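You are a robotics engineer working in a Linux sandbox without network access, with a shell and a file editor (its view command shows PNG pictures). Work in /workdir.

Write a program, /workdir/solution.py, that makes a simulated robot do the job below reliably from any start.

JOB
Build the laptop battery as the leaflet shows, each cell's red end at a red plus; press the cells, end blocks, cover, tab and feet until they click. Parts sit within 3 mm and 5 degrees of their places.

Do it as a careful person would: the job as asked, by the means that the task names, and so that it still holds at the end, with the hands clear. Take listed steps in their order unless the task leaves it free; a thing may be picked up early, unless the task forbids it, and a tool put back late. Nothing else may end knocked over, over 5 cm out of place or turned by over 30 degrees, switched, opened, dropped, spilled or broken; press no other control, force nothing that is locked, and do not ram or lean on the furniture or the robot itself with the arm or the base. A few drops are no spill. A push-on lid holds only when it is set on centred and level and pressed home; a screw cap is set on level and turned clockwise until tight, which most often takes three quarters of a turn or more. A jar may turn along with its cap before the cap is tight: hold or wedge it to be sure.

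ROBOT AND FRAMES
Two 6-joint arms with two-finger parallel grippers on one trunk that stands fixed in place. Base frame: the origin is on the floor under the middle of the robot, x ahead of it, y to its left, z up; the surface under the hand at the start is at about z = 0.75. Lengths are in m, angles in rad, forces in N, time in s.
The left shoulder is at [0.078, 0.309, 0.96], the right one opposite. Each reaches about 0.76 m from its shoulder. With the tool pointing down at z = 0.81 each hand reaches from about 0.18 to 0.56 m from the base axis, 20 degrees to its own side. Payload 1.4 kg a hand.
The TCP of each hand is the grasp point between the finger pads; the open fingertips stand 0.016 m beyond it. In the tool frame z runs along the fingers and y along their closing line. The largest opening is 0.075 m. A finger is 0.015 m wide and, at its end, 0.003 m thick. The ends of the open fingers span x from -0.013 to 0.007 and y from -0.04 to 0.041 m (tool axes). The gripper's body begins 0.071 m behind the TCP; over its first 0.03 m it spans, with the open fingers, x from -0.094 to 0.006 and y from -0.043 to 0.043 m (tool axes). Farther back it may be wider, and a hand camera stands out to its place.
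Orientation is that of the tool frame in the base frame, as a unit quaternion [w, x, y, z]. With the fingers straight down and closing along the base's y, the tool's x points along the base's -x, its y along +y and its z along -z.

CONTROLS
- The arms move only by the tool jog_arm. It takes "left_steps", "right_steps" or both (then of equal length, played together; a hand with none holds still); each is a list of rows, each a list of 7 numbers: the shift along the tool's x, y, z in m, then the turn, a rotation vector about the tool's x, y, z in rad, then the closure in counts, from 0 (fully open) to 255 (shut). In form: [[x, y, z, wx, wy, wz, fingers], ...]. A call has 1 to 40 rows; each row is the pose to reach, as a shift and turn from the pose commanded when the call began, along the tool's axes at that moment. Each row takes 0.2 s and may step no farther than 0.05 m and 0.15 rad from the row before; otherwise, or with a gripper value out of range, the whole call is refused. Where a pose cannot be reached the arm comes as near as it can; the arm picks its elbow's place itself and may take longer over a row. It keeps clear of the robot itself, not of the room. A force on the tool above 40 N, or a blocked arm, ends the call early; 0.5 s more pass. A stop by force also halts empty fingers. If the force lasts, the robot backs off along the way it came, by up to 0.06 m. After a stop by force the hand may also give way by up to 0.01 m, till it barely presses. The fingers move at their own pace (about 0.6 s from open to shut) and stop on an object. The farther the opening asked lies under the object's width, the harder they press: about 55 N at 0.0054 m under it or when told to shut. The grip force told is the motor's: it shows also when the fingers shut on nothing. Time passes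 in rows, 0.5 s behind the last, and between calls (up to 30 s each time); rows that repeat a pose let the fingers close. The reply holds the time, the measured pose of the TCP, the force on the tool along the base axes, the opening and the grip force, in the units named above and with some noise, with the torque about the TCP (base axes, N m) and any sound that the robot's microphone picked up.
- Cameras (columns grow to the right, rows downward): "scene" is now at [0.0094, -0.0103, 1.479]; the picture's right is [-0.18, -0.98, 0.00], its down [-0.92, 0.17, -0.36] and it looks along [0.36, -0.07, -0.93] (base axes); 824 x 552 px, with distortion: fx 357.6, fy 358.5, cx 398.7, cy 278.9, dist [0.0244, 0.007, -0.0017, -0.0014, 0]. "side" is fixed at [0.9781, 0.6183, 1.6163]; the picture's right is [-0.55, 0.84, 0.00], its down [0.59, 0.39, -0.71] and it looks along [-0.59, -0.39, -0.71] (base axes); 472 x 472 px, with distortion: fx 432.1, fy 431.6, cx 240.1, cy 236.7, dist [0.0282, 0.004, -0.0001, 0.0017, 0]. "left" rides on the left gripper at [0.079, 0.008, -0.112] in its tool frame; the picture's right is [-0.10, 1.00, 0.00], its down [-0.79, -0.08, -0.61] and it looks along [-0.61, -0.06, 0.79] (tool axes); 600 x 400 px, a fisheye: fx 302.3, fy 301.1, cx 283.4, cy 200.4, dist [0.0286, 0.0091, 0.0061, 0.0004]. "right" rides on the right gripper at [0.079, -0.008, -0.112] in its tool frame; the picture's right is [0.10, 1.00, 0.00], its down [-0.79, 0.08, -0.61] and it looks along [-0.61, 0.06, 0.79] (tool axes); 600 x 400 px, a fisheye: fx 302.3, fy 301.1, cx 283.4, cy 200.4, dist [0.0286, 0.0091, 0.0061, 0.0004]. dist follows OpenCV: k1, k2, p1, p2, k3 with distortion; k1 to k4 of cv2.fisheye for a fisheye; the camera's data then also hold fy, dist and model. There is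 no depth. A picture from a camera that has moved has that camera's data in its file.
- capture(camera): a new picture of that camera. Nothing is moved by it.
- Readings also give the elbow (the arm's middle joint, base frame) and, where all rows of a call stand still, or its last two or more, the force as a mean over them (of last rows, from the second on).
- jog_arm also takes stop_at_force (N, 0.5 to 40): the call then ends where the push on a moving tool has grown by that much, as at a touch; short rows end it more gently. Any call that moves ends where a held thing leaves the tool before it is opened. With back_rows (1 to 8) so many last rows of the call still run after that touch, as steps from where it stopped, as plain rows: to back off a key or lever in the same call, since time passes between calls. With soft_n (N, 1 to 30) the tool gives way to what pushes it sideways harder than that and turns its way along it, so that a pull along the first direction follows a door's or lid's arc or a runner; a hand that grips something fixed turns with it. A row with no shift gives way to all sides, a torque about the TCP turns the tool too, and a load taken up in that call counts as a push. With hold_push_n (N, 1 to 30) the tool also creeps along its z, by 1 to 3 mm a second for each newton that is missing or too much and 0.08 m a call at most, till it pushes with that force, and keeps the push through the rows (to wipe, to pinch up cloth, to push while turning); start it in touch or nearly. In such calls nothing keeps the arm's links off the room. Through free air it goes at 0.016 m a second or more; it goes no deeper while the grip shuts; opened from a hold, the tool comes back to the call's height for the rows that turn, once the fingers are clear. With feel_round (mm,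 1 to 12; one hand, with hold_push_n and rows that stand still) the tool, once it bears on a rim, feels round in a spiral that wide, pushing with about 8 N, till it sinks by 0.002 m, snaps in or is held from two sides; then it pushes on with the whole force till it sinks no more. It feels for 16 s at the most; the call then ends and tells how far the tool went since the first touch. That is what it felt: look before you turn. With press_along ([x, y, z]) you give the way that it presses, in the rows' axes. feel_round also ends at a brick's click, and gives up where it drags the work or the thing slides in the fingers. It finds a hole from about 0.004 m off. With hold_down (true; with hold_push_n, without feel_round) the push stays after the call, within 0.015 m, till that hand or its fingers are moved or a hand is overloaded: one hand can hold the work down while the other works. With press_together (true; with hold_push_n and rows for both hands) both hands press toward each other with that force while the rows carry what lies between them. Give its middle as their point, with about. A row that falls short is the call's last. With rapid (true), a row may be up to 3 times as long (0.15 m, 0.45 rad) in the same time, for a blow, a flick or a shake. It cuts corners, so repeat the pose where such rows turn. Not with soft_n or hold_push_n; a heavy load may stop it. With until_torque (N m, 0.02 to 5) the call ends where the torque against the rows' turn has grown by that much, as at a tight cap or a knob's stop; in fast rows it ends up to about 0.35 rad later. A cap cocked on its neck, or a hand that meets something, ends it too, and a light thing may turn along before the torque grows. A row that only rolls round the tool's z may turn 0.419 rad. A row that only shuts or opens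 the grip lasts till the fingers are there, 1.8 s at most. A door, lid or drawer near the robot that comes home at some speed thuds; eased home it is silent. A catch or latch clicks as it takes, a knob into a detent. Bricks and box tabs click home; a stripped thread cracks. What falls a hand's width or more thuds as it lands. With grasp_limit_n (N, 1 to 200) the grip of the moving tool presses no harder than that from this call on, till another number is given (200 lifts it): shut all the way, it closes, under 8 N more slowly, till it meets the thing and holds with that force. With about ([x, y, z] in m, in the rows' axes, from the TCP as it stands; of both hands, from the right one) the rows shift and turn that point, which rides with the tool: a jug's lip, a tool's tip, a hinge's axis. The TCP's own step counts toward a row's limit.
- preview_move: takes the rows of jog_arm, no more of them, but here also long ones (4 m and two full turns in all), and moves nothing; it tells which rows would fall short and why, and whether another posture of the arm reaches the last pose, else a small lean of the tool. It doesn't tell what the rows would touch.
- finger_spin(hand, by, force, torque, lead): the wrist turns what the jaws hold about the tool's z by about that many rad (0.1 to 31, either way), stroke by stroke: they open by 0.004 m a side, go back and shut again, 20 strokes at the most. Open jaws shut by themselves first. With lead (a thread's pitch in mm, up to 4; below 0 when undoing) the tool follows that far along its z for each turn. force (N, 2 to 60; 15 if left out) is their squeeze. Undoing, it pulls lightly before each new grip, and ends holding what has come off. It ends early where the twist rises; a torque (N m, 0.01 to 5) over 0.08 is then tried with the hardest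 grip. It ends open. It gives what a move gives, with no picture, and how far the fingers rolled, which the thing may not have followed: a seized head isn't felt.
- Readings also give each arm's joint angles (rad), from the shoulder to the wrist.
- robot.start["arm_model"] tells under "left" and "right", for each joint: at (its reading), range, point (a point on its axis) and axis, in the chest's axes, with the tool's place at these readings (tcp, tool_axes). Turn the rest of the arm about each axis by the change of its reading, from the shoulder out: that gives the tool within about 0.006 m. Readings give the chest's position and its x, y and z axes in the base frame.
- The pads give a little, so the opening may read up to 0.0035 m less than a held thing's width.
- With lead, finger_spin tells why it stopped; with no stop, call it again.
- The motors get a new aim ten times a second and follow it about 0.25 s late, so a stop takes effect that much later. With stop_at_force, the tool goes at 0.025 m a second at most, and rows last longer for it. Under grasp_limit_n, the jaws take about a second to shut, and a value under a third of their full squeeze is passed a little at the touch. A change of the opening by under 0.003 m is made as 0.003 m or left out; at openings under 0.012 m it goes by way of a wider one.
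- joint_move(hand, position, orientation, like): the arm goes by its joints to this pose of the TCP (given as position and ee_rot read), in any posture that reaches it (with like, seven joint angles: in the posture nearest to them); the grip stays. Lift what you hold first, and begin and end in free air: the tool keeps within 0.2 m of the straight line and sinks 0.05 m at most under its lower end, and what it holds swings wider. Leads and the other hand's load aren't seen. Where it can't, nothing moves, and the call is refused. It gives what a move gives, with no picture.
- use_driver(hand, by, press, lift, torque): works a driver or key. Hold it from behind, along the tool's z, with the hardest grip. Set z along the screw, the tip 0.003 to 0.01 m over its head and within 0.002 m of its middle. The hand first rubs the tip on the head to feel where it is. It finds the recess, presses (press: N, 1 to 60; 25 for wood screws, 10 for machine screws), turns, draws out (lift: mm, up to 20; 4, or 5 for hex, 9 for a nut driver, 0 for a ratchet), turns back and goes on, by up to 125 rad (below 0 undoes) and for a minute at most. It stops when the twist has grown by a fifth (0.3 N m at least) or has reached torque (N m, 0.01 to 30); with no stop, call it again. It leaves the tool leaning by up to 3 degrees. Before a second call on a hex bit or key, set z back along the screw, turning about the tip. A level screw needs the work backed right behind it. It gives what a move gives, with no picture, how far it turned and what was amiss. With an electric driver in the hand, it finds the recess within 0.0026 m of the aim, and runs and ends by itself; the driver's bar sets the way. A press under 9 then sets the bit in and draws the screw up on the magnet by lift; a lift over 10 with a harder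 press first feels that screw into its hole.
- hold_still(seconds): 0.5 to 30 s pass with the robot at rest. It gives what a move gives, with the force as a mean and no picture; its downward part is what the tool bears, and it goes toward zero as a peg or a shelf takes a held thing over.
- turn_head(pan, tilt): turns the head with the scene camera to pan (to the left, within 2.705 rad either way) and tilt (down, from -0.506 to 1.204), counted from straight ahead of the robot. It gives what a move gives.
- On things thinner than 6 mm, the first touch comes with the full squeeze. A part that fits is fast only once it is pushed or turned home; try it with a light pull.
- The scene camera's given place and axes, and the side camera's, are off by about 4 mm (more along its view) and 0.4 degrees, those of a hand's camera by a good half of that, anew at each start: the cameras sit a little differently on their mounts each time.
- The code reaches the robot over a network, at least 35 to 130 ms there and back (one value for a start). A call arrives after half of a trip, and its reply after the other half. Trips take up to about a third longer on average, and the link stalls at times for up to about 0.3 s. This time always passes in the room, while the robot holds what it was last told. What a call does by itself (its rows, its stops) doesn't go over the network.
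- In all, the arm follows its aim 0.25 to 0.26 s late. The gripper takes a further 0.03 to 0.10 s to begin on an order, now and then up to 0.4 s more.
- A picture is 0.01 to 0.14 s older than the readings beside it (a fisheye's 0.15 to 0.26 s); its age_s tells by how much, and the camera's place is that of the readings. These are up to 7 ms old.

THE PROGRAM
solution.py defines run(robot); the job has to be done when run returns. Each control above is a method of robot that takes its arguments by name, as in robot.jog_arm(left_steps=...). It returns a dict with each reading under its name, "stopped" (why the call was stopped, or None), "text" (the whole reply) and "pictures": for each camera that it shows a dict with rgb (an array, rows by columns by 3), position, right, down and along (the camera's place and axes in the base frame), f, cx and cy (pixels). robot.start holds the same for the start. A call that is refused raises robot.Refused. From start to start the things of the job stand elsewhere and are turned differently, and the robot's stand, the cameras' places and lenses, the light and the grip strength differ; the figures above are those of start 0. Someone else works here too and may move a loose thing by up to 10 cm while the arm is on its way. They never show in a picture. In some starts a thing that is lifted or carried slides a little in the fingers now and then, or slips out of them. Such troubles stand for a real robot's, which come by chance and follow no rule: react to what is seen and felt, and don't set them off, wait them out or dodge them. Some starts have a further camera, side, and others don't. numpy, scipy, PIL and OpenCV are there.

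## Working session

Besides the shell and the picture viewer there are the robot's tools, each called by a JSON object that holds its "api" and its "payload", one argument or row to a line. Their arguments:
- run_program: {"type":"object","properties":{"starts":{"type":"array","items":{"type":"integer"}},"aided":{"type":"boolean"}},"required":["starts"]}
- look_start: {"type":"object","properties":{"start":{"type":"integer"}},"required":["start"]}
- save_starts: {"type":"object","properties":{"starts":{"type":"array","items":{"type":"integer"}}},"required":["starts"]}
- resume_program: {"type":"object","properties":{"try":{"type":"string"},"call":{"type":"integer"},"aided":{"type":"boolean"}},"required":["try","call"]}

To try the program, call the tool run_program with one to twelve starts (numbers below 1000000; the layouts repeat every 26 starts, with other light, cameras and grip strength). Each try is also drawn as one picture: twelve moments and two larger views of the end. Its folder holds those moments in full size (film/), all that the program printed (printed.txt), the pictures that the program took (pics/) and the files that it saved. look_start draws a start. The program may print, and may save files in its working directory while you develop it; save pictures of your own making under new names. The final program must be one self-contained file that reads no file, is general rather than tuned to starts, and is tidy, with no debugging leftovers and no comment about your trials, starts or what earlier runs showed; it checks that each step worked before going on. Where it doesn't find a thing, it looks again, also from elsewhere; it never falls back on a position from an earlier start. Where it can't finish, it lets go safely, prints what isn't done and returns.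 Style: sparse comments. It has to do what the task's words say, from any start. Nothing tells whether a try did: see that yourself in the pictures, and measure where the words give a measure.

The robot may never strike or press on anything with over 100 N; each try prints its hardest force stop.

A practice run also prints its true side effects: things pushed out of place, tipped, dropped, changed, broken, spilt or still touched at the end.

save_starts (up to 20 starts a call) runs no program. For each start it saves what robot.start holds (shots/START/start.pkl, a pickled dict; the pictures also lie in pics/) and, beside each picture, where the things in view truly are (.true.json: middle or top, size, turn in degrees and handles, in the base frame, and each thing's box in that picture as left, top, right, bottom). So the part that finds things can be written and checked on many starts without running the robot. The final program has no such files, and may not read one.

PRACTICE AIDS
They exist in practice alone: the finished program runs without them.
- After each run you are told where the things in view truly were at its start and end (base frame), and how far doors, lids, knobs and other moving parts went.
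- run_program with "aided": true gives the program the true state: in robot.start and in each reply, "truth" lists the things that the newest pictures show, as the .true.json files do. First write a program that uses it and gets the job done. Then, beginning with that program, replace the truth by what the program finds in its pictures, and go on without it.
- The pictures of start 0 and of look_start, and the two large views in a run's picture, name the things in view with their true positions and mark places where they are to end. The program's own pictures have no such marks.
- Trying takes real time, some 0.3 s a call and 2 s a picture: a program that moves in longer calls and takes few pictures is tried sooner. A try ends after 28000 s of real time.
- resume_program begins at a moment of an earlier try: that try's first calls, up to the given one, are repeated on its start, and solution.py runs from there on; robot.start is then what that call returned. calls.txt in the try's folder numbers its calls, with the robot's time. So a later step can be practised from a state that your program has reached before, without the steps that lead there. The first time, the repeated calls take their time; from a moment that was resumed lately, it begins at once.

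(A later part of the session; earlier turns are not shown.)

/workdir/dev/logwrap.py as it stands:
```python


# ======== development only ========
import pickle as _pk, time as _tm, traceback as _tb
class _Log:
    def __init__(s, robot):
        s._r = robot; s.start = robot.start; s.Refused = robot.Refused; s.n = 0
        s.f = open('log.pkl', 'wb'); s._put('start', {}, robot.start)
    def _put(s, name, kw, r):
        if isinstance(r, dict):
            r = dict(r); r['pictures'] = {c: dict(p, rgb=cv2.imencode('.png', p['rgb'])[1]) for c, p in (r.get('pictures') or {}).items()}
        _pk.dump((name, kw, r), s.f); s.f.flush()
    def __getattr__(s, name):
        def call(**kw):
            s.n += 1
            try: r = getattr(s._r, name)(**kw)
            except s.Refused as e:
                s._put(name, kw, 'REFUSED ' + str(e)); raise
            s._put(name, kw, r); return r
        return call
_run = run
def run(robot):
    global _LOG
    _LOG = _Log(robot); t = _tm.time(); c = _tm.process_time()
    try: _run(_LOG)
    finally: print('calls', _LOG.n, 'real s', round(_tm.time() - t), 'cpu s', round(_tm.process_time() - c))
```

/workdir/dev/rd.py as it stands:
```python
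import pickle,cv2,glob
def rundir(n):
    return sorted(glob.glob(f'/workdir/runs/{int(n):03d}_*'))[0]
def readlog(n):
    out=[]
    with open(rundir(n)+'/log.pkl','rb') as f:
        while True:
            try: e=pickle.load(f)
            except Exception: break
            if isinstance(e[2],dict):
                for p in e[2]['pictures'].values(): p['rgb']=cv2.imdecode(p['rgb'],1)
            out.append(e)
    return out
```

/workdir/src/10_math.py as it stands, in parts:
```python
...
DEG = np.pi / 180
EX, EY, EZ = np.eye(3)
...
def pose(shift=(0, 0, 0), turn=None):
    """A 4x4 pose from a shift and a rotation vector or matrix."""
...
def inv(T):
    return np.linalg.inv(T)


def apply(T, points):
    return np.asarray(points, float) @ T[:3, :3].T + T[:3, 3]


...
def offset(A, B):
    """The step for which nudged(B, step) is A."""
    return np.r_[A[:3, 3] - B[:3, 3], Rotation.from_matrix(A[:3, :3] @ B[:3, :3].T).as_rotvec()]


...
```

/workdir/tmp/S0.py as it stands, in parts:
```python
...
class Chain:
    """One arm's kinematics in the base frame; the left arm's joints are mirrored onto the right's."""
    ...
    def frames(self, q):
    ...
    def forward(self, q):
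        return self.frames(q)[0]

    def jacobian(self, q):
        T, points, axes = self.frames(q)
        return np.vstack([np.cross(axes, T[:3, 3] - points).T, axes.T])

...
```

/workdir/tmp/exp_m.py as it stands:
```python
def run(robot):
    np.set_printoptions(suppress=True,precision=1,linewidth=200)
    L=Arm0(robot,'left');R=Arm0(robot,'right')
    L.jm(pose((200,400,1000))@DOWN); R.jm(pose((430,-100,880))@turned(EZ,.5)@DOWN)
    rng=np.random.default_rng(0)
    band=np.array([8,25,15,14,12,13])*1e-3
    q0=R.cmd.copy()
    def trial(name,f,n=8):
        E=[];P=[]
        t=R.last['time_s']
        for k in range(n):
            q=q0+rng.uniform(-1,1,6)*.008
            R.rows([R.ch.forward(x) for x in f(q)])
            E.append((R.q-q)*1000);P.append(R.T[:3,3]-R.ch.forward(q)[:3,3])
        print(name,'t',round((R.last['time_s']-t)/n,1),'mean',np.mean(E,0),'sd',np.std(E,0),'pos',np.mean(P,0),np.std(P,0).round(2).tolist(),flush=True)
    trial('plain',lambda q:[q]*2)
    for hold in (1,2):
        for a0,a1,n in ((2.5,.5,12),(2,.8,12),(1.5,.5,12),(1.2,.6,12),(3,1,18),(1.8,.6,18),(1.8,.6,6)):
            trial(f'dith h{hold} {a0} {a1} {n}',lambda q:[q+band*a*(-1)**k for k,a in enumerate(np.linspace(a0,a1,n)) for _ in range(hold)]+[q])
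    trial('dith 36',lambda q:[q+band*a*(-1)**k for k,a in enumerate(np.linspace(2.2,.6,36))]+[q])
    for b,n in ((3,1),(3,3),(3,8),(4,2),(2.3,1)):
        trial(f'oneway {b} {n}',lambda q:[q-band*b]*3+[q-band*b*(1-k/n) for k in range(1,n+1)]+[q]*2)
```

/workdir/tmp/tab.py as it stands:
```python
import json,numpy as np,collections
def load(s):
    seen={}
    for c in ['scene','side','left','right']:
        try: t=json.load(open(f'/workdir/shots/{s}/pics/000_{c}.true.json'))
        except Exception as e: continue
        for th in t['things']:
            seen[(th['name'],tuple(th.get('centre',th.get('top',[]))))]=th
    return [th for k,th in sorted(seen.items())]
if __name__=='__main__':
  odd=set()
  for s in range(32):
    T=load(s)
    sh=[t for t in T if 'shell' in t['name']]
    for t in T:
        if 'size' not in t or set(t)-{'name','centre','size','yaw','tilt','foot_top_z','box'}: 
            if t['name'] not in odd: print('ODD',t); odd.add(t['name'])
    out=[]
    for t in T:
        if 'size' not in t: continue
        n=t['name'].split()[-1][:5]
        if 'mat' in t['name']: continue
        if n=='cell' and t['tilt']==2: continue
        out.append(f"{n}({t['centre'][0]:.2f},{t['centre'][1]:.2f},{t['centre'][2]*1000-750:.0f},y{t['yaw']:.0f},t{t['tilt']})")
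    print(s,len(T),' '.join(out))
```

{"api": "run_program", "payload": {
  "starts": [2,5]
}}

```text
start 2: the program crashed; ended at 10 s after 11 calls; force stops 0; side effects: none; picture: runs/007_start2/film.png
truly, at the start (base frame, m): red protection board middle [0.461, -0.287, 0.766], turned 68.0 degrees; yellow thermal cutout middle [0.428, -0.191, 0.769], turned 147.0 degrees; green round cell middle [0.328, 0.338, 0.769], turned -89.0 degrees; green round cell middle [0.33, 0.242, 0.769], turned 91.0 degrees; green round cell middle [0.386, 0.339, 0.769], turned 91.0 degrees; green round cell middle [0.369, 0.245, 0.769], turned -83.0 degrees; green round cell middle [0.444, 0.341, 0.769], turned -89.0 degrees; green round cell middle [0.446, 0.245, 0.769], turned -89.0 degrees; blue contact block middle [0.512, -0.178, 0.764], turned 142.0 degrees; white charge gauge middle [0.345, -0.285, 0.76], turned 63.0 degrees; black battery cover middle [0.335, 0.06, 0.768], turned -89.0 degrees; orange release tab middle [0.266, 0.067, 0.757], turned 116.0 degrees; grey battery foot middle [0.306, -0.119, 0.765], turned -5.0 degrees; grey battery foot middle [0.377, -0.21, 0.765], turned -139.0 degrees; battery mat board middle [0.393, 0.061, 0.758], turned -89.0 degrees; grey battery shell middle [0.433, 0.062, 0.768], turned -89.0 degrees
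truly, at the end (base frame, m): red protection board middle [0.461, -0.287, 0.766], turned 68.0 degrees; yellow thermal cutout middle [0.428, -0.191, 0.769], turned 147.0 degrees; green round cell middle [0.328, 0.338, 0.769], turned -89.0 degrees; green round cell middle [0.33, 0.242, 0.769], turned 91.0 degrees; green round cell middle [0.386, 0.339, 0.769], turned 91.0 degrees; green round cell middle [0.369, 0.245, 0.769], turned -83.0 degrees; green round cell middle [0.444, 0.341, 0.769], turned -89.0 degrees; green round cell middle [0.446, 0.245, 0.769], turned -89.0 degrees; blue contact block middle [0.512, -0.178, 0.764], turned 142.0 degrees; white charge gauge middle [0.345, -0.285, 0.76], turned 63.0 degrees; black battery cover middle [0.335, 0.06, 0.768], turned -89.0 degrees; orange release tab middle [0.266, 0.067, 0.757], turned 116.0 degrees; grey battery foot middle [0.306, -0.119, 0.765], turned -5.0 degrees; grey battery foot middle [0.377, -0.21, 0.765], turned -139.0 degrees; grey battery shell middle [0.433, 0.062, 0.768], turned -89.0 degrees; battery mat board middle [0.393, 0.061, 0.758], turned -89.0 degrees
plain t 1.0 mean [ 2.  -9.5  4.4  0.4 -4.9  5.6] sd [1.1 4.  5.7 4.5 3.  3. ] pos [-1.2  1.4  2.7] [2.19, 1.0, 2.17]
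calls 11 real s 7 cpu s 0
Traceback (most recent call last):
  File "solution.py", line 192, in run
    try: _run(_LOG)
         ~~~~^^^^^^
  File "solution.py", line 164, in run
    trial(f'dith h{hold} {a0} {a1} {n}',lambda q:[q+band*a*(-1)**k for k,a in enumerate(np.linspace(a0,a1,n)) for _ in range(hold)]+[q])
    ~~~~~^^^^^^^^^^^^^^^^^^^^^^^^^^^^^^^^^^^^^^^^^^^^^^^^^^^^^^^^^^^^^^^^^^^^^^^^^^^^^^^^^^^^^^^^^^^^^^^^^^^^^^^^^^^^^^^^^^^^^^^^^^^^^^^
  File "solution.py", line 158, in trial
    R.rows([R.ch.forward(x) for x in f(q)])
    ~~~~~~^^^^^^^^^^^^^^^^^^^^^^^^^^^^^^^^^
  File "solution.py", line 135, in rows
    s.read(s.r.jog_arm(**{s.side+'_steps':rows},**kw)); s.cmd=s.ch.inverse(Ts[-1])
           ~~~~~~~~~~~^^^^^^^^^^^^^^^^^^^^^^^^^^^^^^^
  File "solution.py", line 183, in call
    try: r = getattr(s._r, name)(**kw)
             ~~~~~~~~~~~~~~~~~~~^^^^^^
Refused: row 2 steps farther than a row can; nothing moved

start 5: the program crashed; ended at 11 s after 11 calls; force stops 0; side effects: none; picture: runs/007_start5/film.png
truly, at the start (base frame, m): red protection board middle [0.478, -0.289, 0.769], turned -88.0 degrees; yellow thermal cutout middle [0.284, -0.038, 0.754], turned 44.0 degrees; green round cell middle [0.349, 0.224, 0.769], turned -90.0 degrees; green round cell middle [0.349, 0.128, 0.769], turned 90.0 degrees; green round cell middle [0.407, 0.224, 0.769], turned 90.0 degrees; green round cell middle [0.407, 0.128, 0.769], turned -90.0 degrees; green round cell middle [0.465, 0.224, 0.769], turned -90.0 degrees; green round cell middle [0.465, 0.128, 0.769], turned -90.0 degrees; blue contact block middle [0.301, -0.382, 0.765], turned 163.0 degrees; white charge gauge middle [0.405, -0.394, 0.757], turned -80.0 degrees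; black battery cover middle [0.349, -0.054, 0.768], turned -90.0 degrees; orange release tab middle [0.336, -0.262, 0.765], turned -91.0 degrees; grey battery foot middle [0.502, -0.413, 0.755], turned 66.0 degrees; grey battery foot middle [0.289, -0.201, 0.755], turned 178.0 degrees; battery mat board middle [0.407, -0.054, 0.758], turned -90.0 degrees; grey battery shell middle [0.447, -0.054, 0.768], turned -90.0 degrees
truly, at the end (base frame, m): red protection board middle [0.478, -0.289, 0.769], turned -88.0 degrees; yellow thermal cutout middle [0.284, -0.038, 0.754], turned 44.0 degrees; green round cell middle [0.349, 0.224, 0.769], turned -90.0 degrees; green round cell middle [0.349, 0.128, 0.769], turned 90.0 degrees; green round cell middle [0.407, 0.224, 0.769], turned 90.0 degrees; green round cell middle [0.407, 0.128, 0.769], turned -90.0 degrees; green round cell middle [0.465, 0.224, 0.769], turned -90.0 degrees; green round cell middle [0.465, 0.128, 0.769], turned -90.0 degrees; blue contact block middle [0.301, -0.382, 0.765], turned 163.0 degrees; white charge gauge middle [0.405, -0.394, 0.757], turned -80.0 degrees; black battery cover middle [0.349, -0.054, 0.768], turned -90.0 degrees; orange release tab middle [0.336, -0.262, 0.765], turned -91.0 degrees; grey battery foot middle [0.502, -0.413, 0.755], turned 66.0 degrees; grey battery foot middle [0.289, -0.201, 0.755], turned 178.0 degrees; grey battery shell middle [0.447, -0.054, 0.768], turned -90.0 degrees; battery mat board middle [0.407, -0.054, 0.758], turned -90.0 degrees
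plain t 1.0 mean [ 3.7 -7.4  6.5 -6.1 -7.9  3. ] sd [2.  3.8 5.8 5.7 3.2 3.2] pos [-1.2  2.9  1.2] [2.26, 1.25, 2.07]
calls 11 real s 8 cpu s 0
Traceback (most recent call last):
  File "solution.py", line 192, in run
    try: _run(_LOG)
         ~~~~^^^^^^
  File "solution.py", line 164, in run
    trial(f'dith h{hold} {a0} {a1} {n}',lambda q:[q+band*a*(-1)**k for k,a in enumerate(np.linspace(a0,a1,n)) for _ in range(hold)]+[q])
    ~~~~~^^^^^^^^^^^^^^^^^^^^^^^^^^^^^^^^^^^^^^^^^^^^^^^^^^^^^^^^^^^^^^^^^^^^^^^^^^^^^^^^^^^^^^^^^^^^^^^^^^^^^^^^^^^^^^^^^^^^^^^^^^^^^^^
  File "solution.py", line 158, in trial
    R.rows([R.ch.forward(x) for x in f(q)])
    ~~~~~~^^^^^^^^^^^^^^^^^^^^^^^^^^^^^^^^^
  File "solution.py", line 135, in rows
    s.read(s.r.jog_arm(**{s.side+'_steps':rows},**kw)); s.cmd=s.ch.inverse(Ts[-1])
           ~~~~~~~~~~~^^^^^^^^^^^^^^^^^^^^^^^^^^^^^^^
  File "solution.py", line 183, in call
    try: r = getattr(s._r, name)(**kw)
             ~~~~~~~~~~~~~~~~~~~^^^^^^
Refused: row 2 steps farther than a row can; nothing moved
```

```bash
cd /workdir && sed -i 's/band=np.array(\[8,25,15,14,12,13\])/band=np.array([8,25,-15,-14,12,13])/; s/R.rows(\[R.ch.forward(x) for x in f(q)\])/R.rows([R.ch.forward(x) for x in f(q)],rapid=True)/' tmp/exp_m.py && cat src/10_math.py src/20_kin.py dev/arm0.py tmp/exp_m.py dev/logwrap.py > solution.py
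```

```text
(no output)
```

{"api": "run_program", "payload": {
  "starts": [5],
  "aided": true
}}

```text
start 5: the program ran to its end; ended at 680 s after 170 calls; force stops 0; side effects: none; picture: runs/008_start5/film.png
truly, at the start (base frame, m): red protection board middle [0.478, -0.289, 0.769], turned -88.0 degrees; yellow thermal cutout middle [0.284, -0.038, 0.754], turned 44.0 degrees; green round cell middle [0.349, 0.224, 0.769], turned -90.0 degrees; green round cell middle [0.349, 0.128, 0.769], turned 90.0 degrees; green round cell middle [0.407, 0.224, 0.769], turned 90.0 degrees; green round cell middle [0.407, 0.128, 0.769], turned -90.0 degrees; green round cell middle [0.465, 0.224, 0.769], turned -90.0 degrees; green round cell middle [0.465, 0.128, 0.769], turned -90.0 degrees; blue contact block middle [0.301, -0.382, 0.765], turned 163.0 degrees; white charge gauge middle [0.405, -0.394, 0.757], turned -80.0 degrees; black battery cover middle [0.349, -0.054, 0.768], turned -90.0 degrees; orange release tab middle [0.336, -0.262, 0.765], turned -91.0 degrees; grey battery foot middle [0.502, -0.413, 0.755], turned 66.0 degrees; grey battery foot middle [0.289, -0.201, 0.755], turned 178.0 degrees; battery mat board middle [0.407, -0.054, 0.758], turned -90.0 degrees; grey battery shell middle [0.447, -0.054, 0.768], turned -90.0 degrees
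truly, at the end (base frame, m): red protection board middle [0.478, -0.289, 0.769], turned -88.0 degrees; yellow thermal cutout middle [0.284, -0.038, 0.754], turned 44.0 degrees; green round cell middle [0.349, 0.224, 0.769], turned -90.0 degrees; green round cell middle [0.349, 0.128, 0.769], turned 90.0 degrees; green round cell middle [0.407, 0.224, 0.769], turned 90.0 degrees; green round cell middle [0.407, 0.128, 0.769], turned -90.0 degrees; green round cell middle [0.465, 0.224, 0.769], turned -90.0 degrees; green round cell middle [0.465, 0.128, 0.769], turned -90.0 degrees; blue contact block middle [0.301, -0.382, 0.765], turned 163.0 degrees; white charge gauge middle [0.405, -0.394, 0.757], turned -80.0 degrees; black battery cover middle [0.349, -0.054, 0.768], turned -90.0 degrees; orange release tab middle [0.336, -0.262, 0.765], turned -91.0 degrees; grey battery foot middle [0.502, -0.413, 0.755], turned 66.0 degrees; grey battery foot middle [0.289, -0.201, 0.755], turned 178.0 degrees; grey battery shell middle [0.447, -0.054, 0.768], turned -90.0 degrees; battery mat board middle [0.407, -0.054, 0.758], turned -90.0 degrees
4.1] [1.31, 0.81, 1.7]
dith h1 2 0.8 12 t 3.2 mean [ 0.8  8.2  6.3 -1.8  1.6  2.1] sd [2.  1.9 2.  3.  1.9 3.2] pos [-1.8 -0.8 -5. ] [0.63, 0.9, 0.88]
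dith h1 1.5 0.5 12 t 3.2 mean [-0.7  6.4  3.9 -1.3  3.6  1.1] sd [2.3 4.7 5.  2.2 3.4 3.7] pos [-0.7 -1.3 -3.4] [1.12, 0.93, 1.82]
dith h1 1.2 0.6 12 t 3.2 mean [ 1.   9.4  6.2 -2.7  1.4  1. ] sd [3.  2.4 3.7 2.9 3.3 4.1] pos [-1.8 -0.5 -5.3] [1.03, 0.92, 1.39]
dith h1 3 1 18 t 4.4 mean [-0.2  2.5  5.3 -1.6  0.2  2.2] sd [1.5 2.9 8.  3.1 1.2 1.3] pos [-1.1 -0.5 -2.1] [1.08, 0.98, 1.99]
dith h1 1.8 0.6 18 t 4.4 mean [ 0.6  2.5  6.8 -3.6  0.9  2.1] sd [1.9 4.5 4.1 1.4 2.7 2.6] pos [-1.2 -0.3 -2.7] [0.85, 1.27, 2.12]
dith h1 1.8 0.6 6 t 2.0 mean [ 0.4  5.2  3.8 -3.5  1.3  4.1] sd [1.7 4.1 3.7 3.4 3.1 2.2] pos [-0.5 -0.1 -3.1] [0.2, 1.11, 1.27]
dith h2 2.5 0.5 12 t 5.6 mean [-0.8  4.9  5.2 -0.7 -0.4 -0.4] sd [1.7 4.2 6.6 4.5 1.1 2. ] pos [-1.3 -1.  -3. ] [0.58, 0.81, 1.6]
dith h2 2 0.8 12 t 5.6 mean [ 0.2  3.7  4.4 -1.8 -0.1  1.3] sd [2.2 3.4 7.5 3.7 1.2 2.5] pos [-0.9 -0.4 -2.4] [0.83, 1.15, 1.45]
dith h2 1.5 0.5 12 t 5.6 mean [ 0.2  3.1  7.1 -1.3  1.2  1.7] sd [0.8 2.8 4.2 2.4 0.9 1.2] pos [-1.7 -0.7 -2.9] [0.73, 0.49, 1.38]
dith h2 1.2 0.6 12 t 5.6 mean [-0.1  2.   5.8 -3.   0.9  1.4] sd [1.7 3.3 6.7 2.8 1.  1.2] pos [-0.8 -0.5 -2.2] [1.22, 0.9, 2.1]
dith h2 3 1 18 t 8.0 mean [-0.3  3.1  8.8 -3.   0.3  1.2] sd [1.7 3.5 6.2 5.  1.1 1.2] pos [-1.4 -1.  -3.2] [0.67, 0.55, 1.08]
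dith h2 1.8 0.6 18 t 8.0 mean [ 0.9  1.3  5.9 -1.6 -0.3  0.6] sd [0.9 1.6 4.3 2.7 0.6 1.3] pos [-1.2 -0.3 -2. ] [0.75, 0.57, 1.52]
dith h2 1.8 0.6 6 t 3.2 mean [ 0.4  1.3  8.5 -1.9  0.3  1.7] sd [1.2 4.  5.4 2.3 0.6 1.6] pos [-1.6 -0.7 -2.4] [0.88, 0.46, 1.25]
dith 36 t 8.0 mean [-0.1  0.2  8.2 -4.6  0.3  1.6] sd [2.2 3.2 5.9 2.4 1.3 1.2] pos [-0.9 -0.5 -2.1] [0.8, 1.09, 1.41]
oneway 3 1 t 1.8 mean [ -4.7 -23.7  21.1   6.6 -12.5  -9.3] sd [1.7 5.4 8.7 3.7 1.8 2.2] pos [-4.5 -2.6  5. ] [1.01, 0.52, 0.86]
oneway 3 3 t 2.2 mean [ -5.8 -23.   19.6   8.4 -10.4 -11.3] sd [1.5 3.2 4.8 2.8 1.1 1.1] pos [-4.1 -3.4  5.3] [0.67, 0.57, 0.52]
oneway 3 8 t 3.2 mean [ -8.5 -24.5  19.2   7.  -12.  -13.4] sd [1.4 2.5 3.5 3.1 1.  1.2] pos [-3.1 -4.   6.1] [0.38, 0.47, 0.4]
oneway 4 2 t 2.0 mean [ -6.2 -17.3  18.4   8.2 -12.2 -13.1] sd [1.8 3.8 6.4 2.6 2.1 2.5] pos [-4.2 -3.3  3.5] [0.59, 0.8, 0.76]
oneway 2.3 1 t 1.8 mean [ -5.6 -23.5  17.7   6.4 -10.2 -10.8] sd [1.7 2.5 8.  4.2 1.4 1.6] pos [-3.2 -2.8  5.8] [1.28, 0.73, 1.07]
calls 170 real s 438 cpu s 1
```

```bash
cd /workdir && export OMP_NUM_THREADS=1
head -c 700 shots/0/pics/000_scene.true.json; echo; cat > tmp/kin2.py <<'E'
import sys; sys.path+=['dev']
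from geo import *
from scipy.optimize import least_squares
P=pickle.load(open('tmp/cal3.pkl','rb'))
def grav(ch,q):
    T,p,a=ch.frames(q)
    ms=[(1.3,(p[1]+p[2])/2,1),(1.0,(p[2]+p[3])/2,2),(.45,(p[3]+p[4])/2,3),(.35,apply(T,(-44,0,-140)),4),(.5,apply(T,(-40,0,-85)),5),(.08,apply(T,(70,0,-110)),5)]
    return np.array([sum(np.cross(c-p[j],-EZ*9.81e-3*m)@a[j] for m,c,k in ms if k>=j) for j in range(6)])
for key in sorted({(e['id'][0],e['side']) for e in P}):
    A=[e for e in P if (e['id'][0],e['side'])==key]; ch=Chain(key[1])
    for i,e in enumerate(A): e['g']=grav(ch,e['q']); e['F']=ch.forward(e['q'])
    E=[e for e in A if e['score']*e['count']>130 and np.sqrt(np.diag(e['cov'])[:3]).max()<.7]
    def pred(x,e):
        B=e['tool']@inv(e['F'])
        return pose(x[6:9],x[9:12])@B@ch.forward(e['q']+x[:6]+x[18:24]*e['g']+x[24:30]*np.tanh(e['g']/.02))@pose(x[12:15],x[15:18])
    sc=np.r_[[.04]*6,[6]*3,[.005]*3,[2]*3,[.004]*3,[.003]*3,[.01]*3,[.005]*6]
    def r0(x): return np.array([offset(e['T']@inv(e['T0'])@e['tool'],pred(x,e)) for e in E])
    def res(x): return np.r_[(r0(x)/[.7,.7,.7,.004,.004,.004]).ravel(),x/sc]
    x=least_squares(res,np.zeros(30),loss='cauchy',x_scale=sc).x
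    print(key,len(E),'off',x[:6]/DEG,'base',x[6:9],x[9:12]/DEG,'mount',x[12:15],x[15:18]/DEG,'\n  comp',x[18:24]*1000,'lash',x[24:]*1000)
    for e,r in zip(E,r0(x)):
        B=(e['tool']@inv(e['F']))[:3,:3]; J=np.kron(np.eye(2),B)@ch.jacobian(e['q'])
        if key[0]=='6' or key[1]=='left': print('   ',e['id'],round(e['score'],2),r[:3],r[3:]/DEG,'dq',np.linalg.solve(J,r).round(3)*1000,'g',e['g'][1:])
E
python3 tmp/kin2.py
```

```text
{"time_s": 0.0, "things": [{"name": "red protection board", "centre": [0.422, -0.228, 0.769], "size": [0.12, 0.009, 0.018], "yaw": -153.0, "tilt": 0, "foot_top_z": [0.76, 0.778], "box": [448, 195, 478, 232]}, {"name": "yellow thermal cutout", "centre": [0.471, -0.338, 0.754], "size": [0.03, 0.009, 0.018], "yaw": 88.0, "tilt": 90, "foot_top_z": [0.75, 0.759]}, {"name": "green round cell", "centre": [0.431, 0.255, 0.769], "size": [0.065, 0.018, 0.018], "yaw": -104.0, "tilt": 2, "foot_top_z": [0.76, 0.778], "box": [229, 236, 261, 246]}, {"name": "green round cell", "centre": [0.408, 0.162, 0.769], "size": [0.065, 0.018, 0.018], "yaw": 76.0, "tilt": 2, "foot_top_z": [0.76, 0.778], "box": [272, 2
('5', 'left') 23 off [-0.03 -0.12  0.5   2.11  1.24  1.07] base [-4.17 11.64  1.09] [ 0.63 -0.17 -0.07] mount [-0.76  1.34 -3.22] [-0.4  -0.24 -0.  ] 
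  comp [-0.    1.18 -2.71 13.11 -0.26  0.  ] lash [ 0.   -0.03  0.13 -0.6   1.74  0.  ]
    5_36 0.64 [-1.12  0.63 -0.11] [ 0.02 -0.13  0.05] dq [ 4. -0.  1. -2.  2.  3.] g [ 8.51  4.52 -0.09 -0.04  0.  ]
    5_37 0.65 [ 0.35 -0.85  0.17] [-0.05 -0.02 -0.09] dq [-1. -2.  3. -0.  1.  0.] g [ 9.62  4.21 -0.09 -0.04  0.  ]
    5_38 0.67 [ 0.29 -0.05  0.75] [-0.03 -0.13 -0.24] dq [-0. -1. -2.  2.  2.  4.] g [10.72  4.43 -0.08 -0.06  0.  ]
    5_39 0.68 [-2.72 -3.87 -0.39] [-0.02 -0.11 -0.24] dq [  -0. -427.  873. -446.    2.    4.] g [12.21  4.52 -0.08 -0.07  0.  ]
    5_40 0.57 [ 0.15 -0.52 -0.51] [-0.01  0.22 -0.14] dq [-2.  3. -3.  3. -3.  0.] g [10.28  4.25 -0.1  -0.08 -0.  ]
    5_41 0.58 [-0.79  0.28 -0.25] [-0.02  0.13  0.15] dq [ 2.  1. -0.  1. -2. -1.] g [ 8.52  3.87 -0.11 -0.07 -0.  ]
    5_42 0.57 [-0.73 -0.41  0.32] [0.01 0.08 0.15] dq [ 1. -3.  3.  0. -1. -1.] g [ 7.21  3.6  -0.13 -0.05 -0.  ]
    5_43 0.5 [-0.94  0.66 -0.03] [-0.02  0.14  0.15] dq [ 2.  2. -4.  3. -2. -1.] g [ 8.84  4.1  -0.02  0.1  -0.  ]
    5_44 0.55 [0.7  0.07 0.26] [ 0.17 -0.01 -0.15] dq [-2. -1.  1. -3. -2.  1.] g [10.2   4.36 -0.04  0.09 -0.  ]
    5_45 0.59 [-0.25 -0.25 -0.03] [ 0.09 -0.28 -0.05] dq [  1. -25.  49. -29.   2.   2.] g [12.08  4.58 -0.06  0.07 -0.  ]
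    5_46 0.49 [-0.36  0.32 -0.6 ] [-0.13  0.    0.19] dq [ 2.  4. -6.  4.  2. -1.] g [10.25  3.71 -0.47  0.27  0.  ]
    5_47 0.58 [0.58 0.13 0.62] [ 0.06 -0.06 -0.13] dq [-1. -1. -0.  0. -0.  1.] g [11.18  3.95 -0.6   0.18 -0.  ]
    5_48 0.62 [ 0.04  0.25 -0.03] [-0.08  0.05 -0.14] dq [-0.  2. -3.  2. -1.  2.] g [10.09  3.46 -0.72  0.12  0.  ]
    5_49 0.57 [-0.39 -0.05 -0.34] [-0.08 -0.04  0.28] dq [ 2.  2. -3.  2.  2. -2.] g [ 9.28  3.29 -0.61  0.2   0.  ]
    5_50 0.5 [0.23 0.71 0.21] [ 0.02 -0.   -0.08] dq [ 0.  1. -3.  2. -1.  1.] g [ 7.9   2.79 -0.69  0.15  0.  ]
    5_51 0.59 [ 0.51 -0.6  -0.16] [0.05 0.09 0.11] dq [-3. -2.  4. -4. -3. -4.] g [ 6.54  3.82  0.28 -0.1   0.  ]
    5_52 0.6 [-0.19  0.1   0.21] [ 0.16 -0.03  0.07] dq [ 0. -2.  3. -4. -1. -1.] g [ 8.05  4.26  0.41 -0.09 -0.  ]
    5_53 0.6 [0.96 0.03 0.31] [ 0.12 -0.12  0.08] dq [-2. -2.  1. -2.  1. -3.] g [ 8.04  4.16 -0.05  0.07  0.  ]
    5_54 0.55 [ 0.07  0.14 -0.01] [ 0.05 -0.04  0.1 ] dq [ 0. -0.  0. -1.  1. -2.] g [10.1   4.48 -0.04  0.08 -0.  ]
    5_55 0.55 [ 0.35 -0.05  0.12] [ 0.11 -0.06  0.06] dq [-0. -2.  3. -3.  1. -1.] g [10.13  4.47 -0.05  0.08 -0.  ]
    5_56 0.53 [-0.16 -0.65 -0.17] [-0.1   0.08  0.06] dq [-0. -0.  2.  1. -1. -1.] g [10.13  4.49 -0.04  0.08 -0.  ]
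    5_57 0.47 [-0.72 -0.71 -0.5 ] [-0.13  0.1   0.19] dq [ 1.  1.  1.  1. -1. -3.] g [ 9.15  4.07 -0.02  0.1   0.  ]
    5_58 0.55 [0.51 0.46 0.26] [-0.01 -0.14 -0.19] dq [-0.  1. -4.  2.  3.  3.] g [10.09  4.32 -0.08  0.03  0.  ]
('5', 'right') 23 off [-0.37 -0.5   0.2   2.1  -1.41  2.62] base [ 2.17  5.2  -3.52] [ 0.33 -0.07  0.07] mount [-1.51 -0.49  0.12] [-0.16  0.12  0.02] 
  comp [-0.    1.14 -1.88  7.9   2.4   0.01] lash [ 0.   -0.13  0.05  1.05  1.1   0.14]
('6', 'left') 12 off [ 0.32 -0.13  0.45  1.7   1.47  1.65] base [-0.66 12.48  0.62] [ 0.56 -0.02 -0.03] mount [ 0.73  0.49 -0.5 ] [ 0.03 -0.32  0.01] 
  comp [-0.    0.42  0.7  10.   -0.98  0.16] lash [ 0.   -0.04  0.12 -1.12 -0.37  1.99]
    6_114 0.4 [ 1.18 -0.18  0.23] [-0.03  0.03 -0.03] dq [-3.  2. -4.  4.  0. -2.] g [ 9.79  3.88 -0.32  0.23  0.  ]
    6_116 0.39 [-0.3  -0.83 -0.02] [-0.14  0.47 -0.12] dq [-3.  3. -4.  7. -6. -1.] g [ 9.7   4.11 -0.08  0.1   0.  ]
    6_118 0.53 [ 0.36 -0.33 -0.67] [-0.04 -0.01 -0.43] dq [-1.  2. -0. -1.  0.  6.] g [ 8.77  3.94 -0.05 -0.1  -0.  ]
    6_120 0.56 [-1.41  0.1  -0.11] [0.28 0.14 0.36] dq [  3.  -7.  13. -10.  -3.  -4.] g [10.92  4.22 -0.31 -0.05 -0.  ]
    6_122 0.64 [-0.57  0.01  0.08] [ 0.02 -0.21 -0.12] dq [ 3. -2.  3. -3.  5.  3.] g [ 7.53  4.05  0.52  0.05 -0.  ]
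    6_124 0.71 [-0.93  0.33  0.64] [0.28 0.03 0.06] dq [ 1. -5.  6. -5. -3.  1.] g [ 9.76  4.43  0.14 -0.   -0.  ]
    6_126 0.42 [ 0.31  0.24 -0.53] [ 0.04 -0.16  0.61] dq [ 2.  2. -2. -0.  3. -9.] g [ 8.82  3.66 -0.24  0.13 -0.02]
    6_128 0.6 [ 0.28  0.17 -0.15] [-0.07  0.07 -0.39] dq [-1.  4. -6.  4. -0.  6.] g [ 8.38  3.97  0.07 -0.15  0.02]
    6_130 0.53 [-0.21  0.24 -0.05] [-0.03 -0.02  0.15] dq [ 1.  1. -1.  0.  0. -2.] g [ 6.7   3.34 -0.04 -0.14  0.02]
    6_132 0.7 [ 0.98 -0.2   0.42] [-0.06 -0.26 -0.02] dq [-1. -0. -1.  2.  4. -1.] g [ 7.07  3.72  0.14 -0.11  0.02]
    6_134 0.59 [ 0.43  0.35 -0.28] [-0.03 -0.02 -0.3 ] dq [-1.  3. -3.  1.  1.  4.] g [ 6.54  3.55  0.21 -0.17  0.02]
    6_136 0.33 [-0.97 -0.29  1.11] [ 0.13 -0.02  0.55] dq [ 3. -5.  2. -0. -1. -7.] g [ 7.    3.89  0.22  0.   -0.  ]
('6', 'right') 27 off [-0.66 -0.06  0.09  1.43 -1.13  2.62] base [1.71 5.14 0.26] [ 0.11 -0.06  0.06] mount [ 2.1  -0.29 -0.13] [-0.03 -0.02  0.01] 
  comp [-0.    0.65 -0.05  5.96  3.85 -0.05] lash [ -0.    -0.02   0.02   0.99   1.81 -38.98]
    6_35 0.7 [-0.15  0.09  0.47] [ 0.04 -0.04  0.33] dq [ 1. -0. -2.  2.  1. -5.] g [ 7.9   3.78 -0.07  0.08  0.  ]
    6_37 0.68 [-0.38 -0.32  0.38] [ 0.04 -0.04  0.32] dq [ 2. -1. -0.  1.  1. -3.] g [ 7.89  3.77 -0.07  0.08  0.  ]
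    6_39 0.69 [-0.34 -0.33  0.4 ] [ 0.05 -0.04  0.29] dq [ 2. -1.  0.  1.  1. -3.] g [ 7.89  3.77 -0.07  0.08  0.  ]
    6_41 0.69 [-0.33 -0.33  0.4 ] [ 0.05 -0.05  0.28] dq [ 2. -1.  0.  1.  1. -3.] g [ 7.89  3.77 -0.07  0.08  0.  ]
    6_44 0.56 [-0.73 -0.32  0.74] [-0.1   0.81  0.18] dq [ -4.  -1.  -1.   3. -14.  -7.] g [ 8.96  4.11  0.01 -0.03  0.  ]
    6_54 0.73 [ 1.37  0.81 -0.22] [ 0.    0.1  -0.26] dq [-5.  1. -1. -0. -2.  0.] g [ 8.66  4.19  0.2  -0.01  0.  ]
    6_56 0.6 [ 0.37 -0.31  0.08] [-0.09 -0.16  0.05] dq [ 0.  0. -1.  3.  2. -0.] g [ 8.43  3.99 -0.01  0.02 -0.  ]
    6_62 0.61 [ 1.45  0.3  -0.05] [ 0.16  0.08 -0.28] dq [-3. -3.  6. -6. -0.  2.] g [10.9   4.64  0.2  -0.01  0.  ]
    6_64 0.5 [ 0.42 -0.4  -0.45] [-0.02 -0.05  0.09] dq [-0. -1.  3. -1.  1. -2.] g [10.67  4.41 -0.03  0.03 -0.  ]
    6_68 0.52 [0.04 0.35 0.05] [0.01 0.54 0.25] dq [ -6.   1.  -1.  -2. -10. -10.] g [ 5.82  3.61  0.03 -0.03  0.  ]
    6_70 0.69 [ 0.91  1.38 -0.96] [ 0.09  0.2  -0.23] dq [-5.  6. -3. -5. -4. -0.] g [ 6.01  3.81  0.23 -0.01  0.  ]
    6_72 0.48 [-0.84 -2.12 -1.51] [ 0.42  0.21 -0.33] dq [  2.  -9.  20. -20.  -3.   8.] g [ 5.71  3.51 -0.06  0.02 -0.  ]
    6_76 0.68 [-0.1   0.29 -0.37] [-0.21 -0.08 -0.09] dq [-1.  4. -6.  5. -2.  0.] g [ 9.61  4.29  0.09 -0.02  0.  ]
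    6_78 0.71 [ 0.31 -0.38 -0.55] [-0.27 -0.13  0.1 ] dq [-1.  3. -3.  5. -3. -2.] g [ 9.59  4.31  0.13  0.02 -0.  ]
    6_82 0.65 [ 0.03 -0.13 -0.19] [0.11 0.05 0.14] dq [ 0. -2.  3. -4.  0. -2.] g [ 6.21  3.52 -0.12 -0.02  0.  ]
    6_84 0.71 [ 0.27  0.78 -0.17] [ 0.13 -0.05 -0.31] dq [-1.  1. -1. -1.  3.  4.] g [ 6.5   3.83  0.18 -0.02  0.  ]
    6_86 0.69 [ 0.6  -0.56  0.23] [-0.18 -0.12 -0.05] dq [-1. -0. -1.  5. -0.  0.] g [ 6.4   3.73  0.08  0.02 -0.  ]
    6_92 0.7 [ 0.78  1.14 -0.28] [-0.06  0.11 -0.17] dq [-4.  4. -5.  1. -2. -1.] g [ 7.22  3.94  0.21 -0.01  0.  ]
    6_94 0.6 [0.41 0.63 0.29] [ 0.1  -0.17 -0.03] dq [-0.  0. -2.  1.  3.  1.] g [ 6.98  3.72 -0.01  0.02 -0.  ]
    6_97 0.56 [-1.03 -0.84  0.48] [ 0.08  0.1  -0.14] dq [ 2. -3.  4. -3. -0.  5.] g [11.57  4.58 -0.05 -0.08  0.  ]
    6_99 0.66 [-0.95 -1.05 -0.08] [-0.15 -0.15  0.32] dq [ 3.  2. -4.  5.  1. -2.] g [10.28  4.27 -0.04  0.11  0.  ]
    6_101 0.71 [ 0.21 -0.19  0.09] [-0.07  0.08  0.  ] dq [-1. -1.  1.  0. -2. -0.] g [ 9.24  4.37  0.46 -0.08  0.  ]
    6_103 0.7 [0.32 0.77 0.88] [ 0.27 -0.15 -0.13] dq [ 0. -1. -0. -0.  6. -0.] g [ 9.68  4.65  0.58 -0.03  0.  ]
    6_105 0.42 [-1.75  0.44 -0.37] [-0.15  0.33 -0.24] dq [ -1.   5. -11.   3.  -6.   2.] g [10.3   3.93 -0.42 -0.16  0.  ]
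    6_107 0.47 [-1.38  0.63  0.68] [0.06 0.1  0.06] dq [  1.   5. -14.   6.  -0.  -0.] g [11.33  4.35 -0.26 -0.12  0.  ]
    6_109 0.35 [-1.76  0.07 -0.51] [-0.08 -0.15  0.18] dq [  4.  10. -18.  10.   1.   1.] g [10.92  4.14 -0.32  0.12  0.  ]
    6_111 0.28 [-0.39 -0.1  -0.18] [-0.15  0.03 -0.05] dq [-0.  2. -3.  3. -2.  2.] g [ 8.42  4.13  0.36 -0.12  0.  ]
```

```bash
cd /workdir && cat > dev/truth.py <<'E'
import sys; sys.path+=['/workdir/tmp']
import numpy as np, json
from tab import load
from scipy.spatial.transform import Rotation
NAMES={'green round cell':'cell','blue contact block':'block','white charge gauge':'gauge','red protection board':'board','yellow thermal cutout':'cutout','black battery cover':'cover','orange release tab':'tab','grey battery foot':'foot','grey battery shell':'shell'}
def workframe(T):
    M=np.eye(4)
    for t in T:
        if t['name'] in('grey battery shell','battery mat board') and 'yaw' in t:
            M[:3,:3]=Rotation.from_euler('z',t['yaw'],degrees=True).as_matrix(); M[:3,3]=np.r_[np.array(t['centre'][:2])*1000,760]
            if 'mat' in t['name']: M[:3,3]+=M[:3,1]*40
            return M
def inwork(T,M):
    out=[]
    for t in T:
        if t['name'] in NAMES and 'centre' in t:
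            c=np.linalg.inv(M)@np.r_[np.array(t['centre'])*1000,1]
            out.append((NAMES[t['name']],c[:3],(t.get('yaw',0)-np.degrees(np.arctan2(M[1,0],M[0,0]))+180)%360-180,t.get('tilt',0)))
    return out
if __name__=='__main__':
  for s in range(26):
    T=load(s); M=workframe(T)
    if M is None: print(s,'?'); continue
    print(s,M[:2,3].round(),round(np.degrees(np.arctan2(M[1,0],M[0,0]))),' '.join(f"{n}({c[0]:.0f},{c[1]:.0f},{c[2]:.0f},y{y:.0f}{',T%d'%t if t>3 and n!='cell' else ''})" for n,c,y,t in inwork(T,M) if n!='shell' and not(n=='cell' and t==2 and abs((y+90)%180-90)<2) and not(n=='cover' and abs(c[0])+abs(c[1]+98)+abs(y)<4)))
E
python3 dev/truth.py
```

```text
0 [459. -39.] -104 cover(22,-144,8,y1) block(314,-47,7,y-103) foot(243,-106,5,y16) foot(-23,60,5,y83) tab(324,-144,3,y127,T38) board(193,10,9,y-49) gauge(365,-46,-3,y9) cutout(287,84,-6,y-168,T90)
1 [479.   4.] -88 block(311,-57,7,y102) cell(-181,-130,9,y174) cell(-183,42,11,y-122) foot(-64,-164,-5,y-115) foot(187,-47,5,y-90) tab(367,-21,-5,y-100) board(292,33,9,y80) gauge(33,-164,-3,y-100) cutout(237,-135,9,y-165)
2 [433.  62.] -89 block(241,75,4,y-129,T24) cell(-184,-61,9,y6) foot(178,-130,5,y84) foot(271,-61,5,y-50) tab(-8,-167,-3,y-155,T90) board(349,22,6,y157,T7) gauge(345,-94,0,y152,T90) cutout(253,-9,9,y-124)
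3 [479.  35.] -82 cover(12,-126,8,y-172) block(372,-144,-3,y-100) cell(-194,42,9,y-159) foot(184,-138,5,y-5) foot(78,71,2,y-179,T35) tab(181,-98,5,y5) board(234,-36,9,y-4) gauge(348,-65,-3,y-102) cutout(259,-155,-1,y20)
4 ?
5 [447. -54.] -90 block(328,-146,5,y-107,T25) foot(147,-158,-5,y-92) foot(359,55,-5,y156) tab(208,-111,5,y-1) board(235,31,9,y2) gauge(340,-42,-3,y10) cutout(-16,-163,-6,y134,T90)
6 [571.  -8.] -85 block(224,-122,7,y80) cell(-170,-127,10,y109) cell(-342,66,6,y-116) foot(275,-137,5,y2) foot(233,-3,5,y-12) tab(346,-150,-5,y166) board(254,57,9,y21) gauge(332,-108,3,y-85,T24) cutout(176,-74,9,y-40)
7 [420. -73.] -95 block(342,-98,-3,y117) cell(-266,52,9,y176) foot(286,-129,5,y-170) foot(78,81,-5,y107) tab(212,-127,5,y29) board(351,30,-1,y105) gauge(133,-157,-3,y82) cutout(25,76,5,y-62,T27)
8 [521.  39.] -94 block(308,-137,7,y-96) cell(-273,-136,9,y-161) cell(-284,74,-1,y178) foot(231,-154,2,y164,T26) foot(226,-27,5,y-157) tab(17,-175,-5,y-174) board(256,53,9,y-20) gauge(378,-8,-3,y131) cutout(351,-128,-1,y-115)
9 [546. -84.] -90 block(234,-50,7,y78) cell(-236,37,9,y94) foot(93,71,2,y-9,T32) foot(275,78,-5,y93) tab(279,-153,2,y-135,T33) board(137,-169,-1,y6) gauge(381,-47,-3,y2) cutout(335,-70,-6,y-102,T90)
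10 [472.   5.] -87 block(352,-26,-3,y-21) cell(-294,47,10,y-43) foot(167,9,5,y15) foot(149,83,-5,y-170) tab(-12,-168,-5,y-168) board(352,-133,-1,y57) gauge(256,2,7,y-138) cutout(50,-167,-1,y-158)
11 ?
12 ?
13 [ 523. -215.] -104 cover(82,-120,8,y167) block(376,-9,-3,y-134) cell(-279,-75,9,y13) cell(-358,50,-1,y-111) foot(372,-130,-5,y87) foot(47,60,5,y107) tab(287,-105,5,y-86) board(336,-0,-1,y91) gauge(302,45,7,y98) cutout(291,-166,-1,y73)
14 [458.   0.] -91 block(344,-75,0,y21,T90) cell(-256,-139,9,y151) cell(-278,-67,11,y135) foot(179,-59,5,y-43) foot(201,-9,5,y-115) tab(380,-153,-5,y19) board(255,-157,-1,y175) gauge(134,80,0,y89,T90) cutout(94,-158,-1,y32)
15 [527. 111.] -77 block(285,-99,7,y6) foot(102,-169,-5,y-6) foot(312,-144,5,y-180) tab(237,-137,5,y-1) board(253,0,9,y177) gauge(359,-55,-3,y-114) cutout(69,75,-6,y4,T90)
16 [414. -56.] -102 block(124,62,7,y-115) cell(-265,-138,9,y87) cell(-274,-75,9,y16) cell(-194,-15,9,y-163) cell(-197,51,9,y-152) foot(353,-85,-5,y-5) foot(180,85,-2,y-128,T90) tab(370,-147,-5,y25) board(207,-36,9,y157) gauge(205,-97,7,y-9) cutout(210,77,5,y-127,T26)
17 [474.  14.] -87 block(227,-117,7,y115) cell(-279,45,9,y-165) foot(361,-72,-5,y-4) foot(360,-22,-5,y140) tab(350,-140,-5,y63) board(261,-2,9,y102) gauge(175,78,2,y100,T31) cutout(55,55,9,y-55)
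18 ?
19 ?
20 [462.   4.] -83 block(277,68,6,y-145,T28) cell(-292,-131,9,y35) cell(-272,-73,9,y-176) cell(-315,38,9,y64) foot(54,-166,-5,y156) foot(76,61,5,y62) tab(200,-127,5,y43) board(369,9,-1,y-68) gauge(185,-83,7,y-74) cutout(302,-170,-1,y-46)
21 [ 551. -127.] -93 block(345,-158,-3,y154) cell(-308,-135,9,y174) cell(-194,37,9,y-158) cell(-309,43,9,y50) foot(205,-138,5,y-91) foot(355,-18,-5,y-64) tab(243,-146,3,y115,T42) board(264,39,9,y132) gauge(49,-160,2,y4,T21) cutout(157,-154,5,y-89,T27)
22 [ 542. -113.] -99 block(371,1,-3,y16) cell(-261,-65,9,y-12) foot(372,-148,-5,y-67) foot(371,-77,-5,y170) tab(176,-155,1,y-46,T26) board(-21,71,0,y-1,T35) gauge(316,76,3,y-175,T25) cutout(237,-125,9,y82)
23 ?
24 [459. -42.] -89 block(272,-49,7,y164) cell(-268,53,9,y-16) foot(-8,77,1,y-3,T26) foot(366,133,-5,y-144) tab(218,-124,5,y-126) board(172,51,9,y-1) gauge(128,-157,3,y50,T21) cutout(364,-102,-1,y-52)
25 [416. -68.] -102 block(183,-34,7,y72) foot(311,-129,5,y89) foot(-15,-168,-5,y136) tab(59,-161,-3,y-20,T90) board(100,83,-1,y-178) gauge(206,60,7,y-35) cutout(167,-144,9,y12)
```

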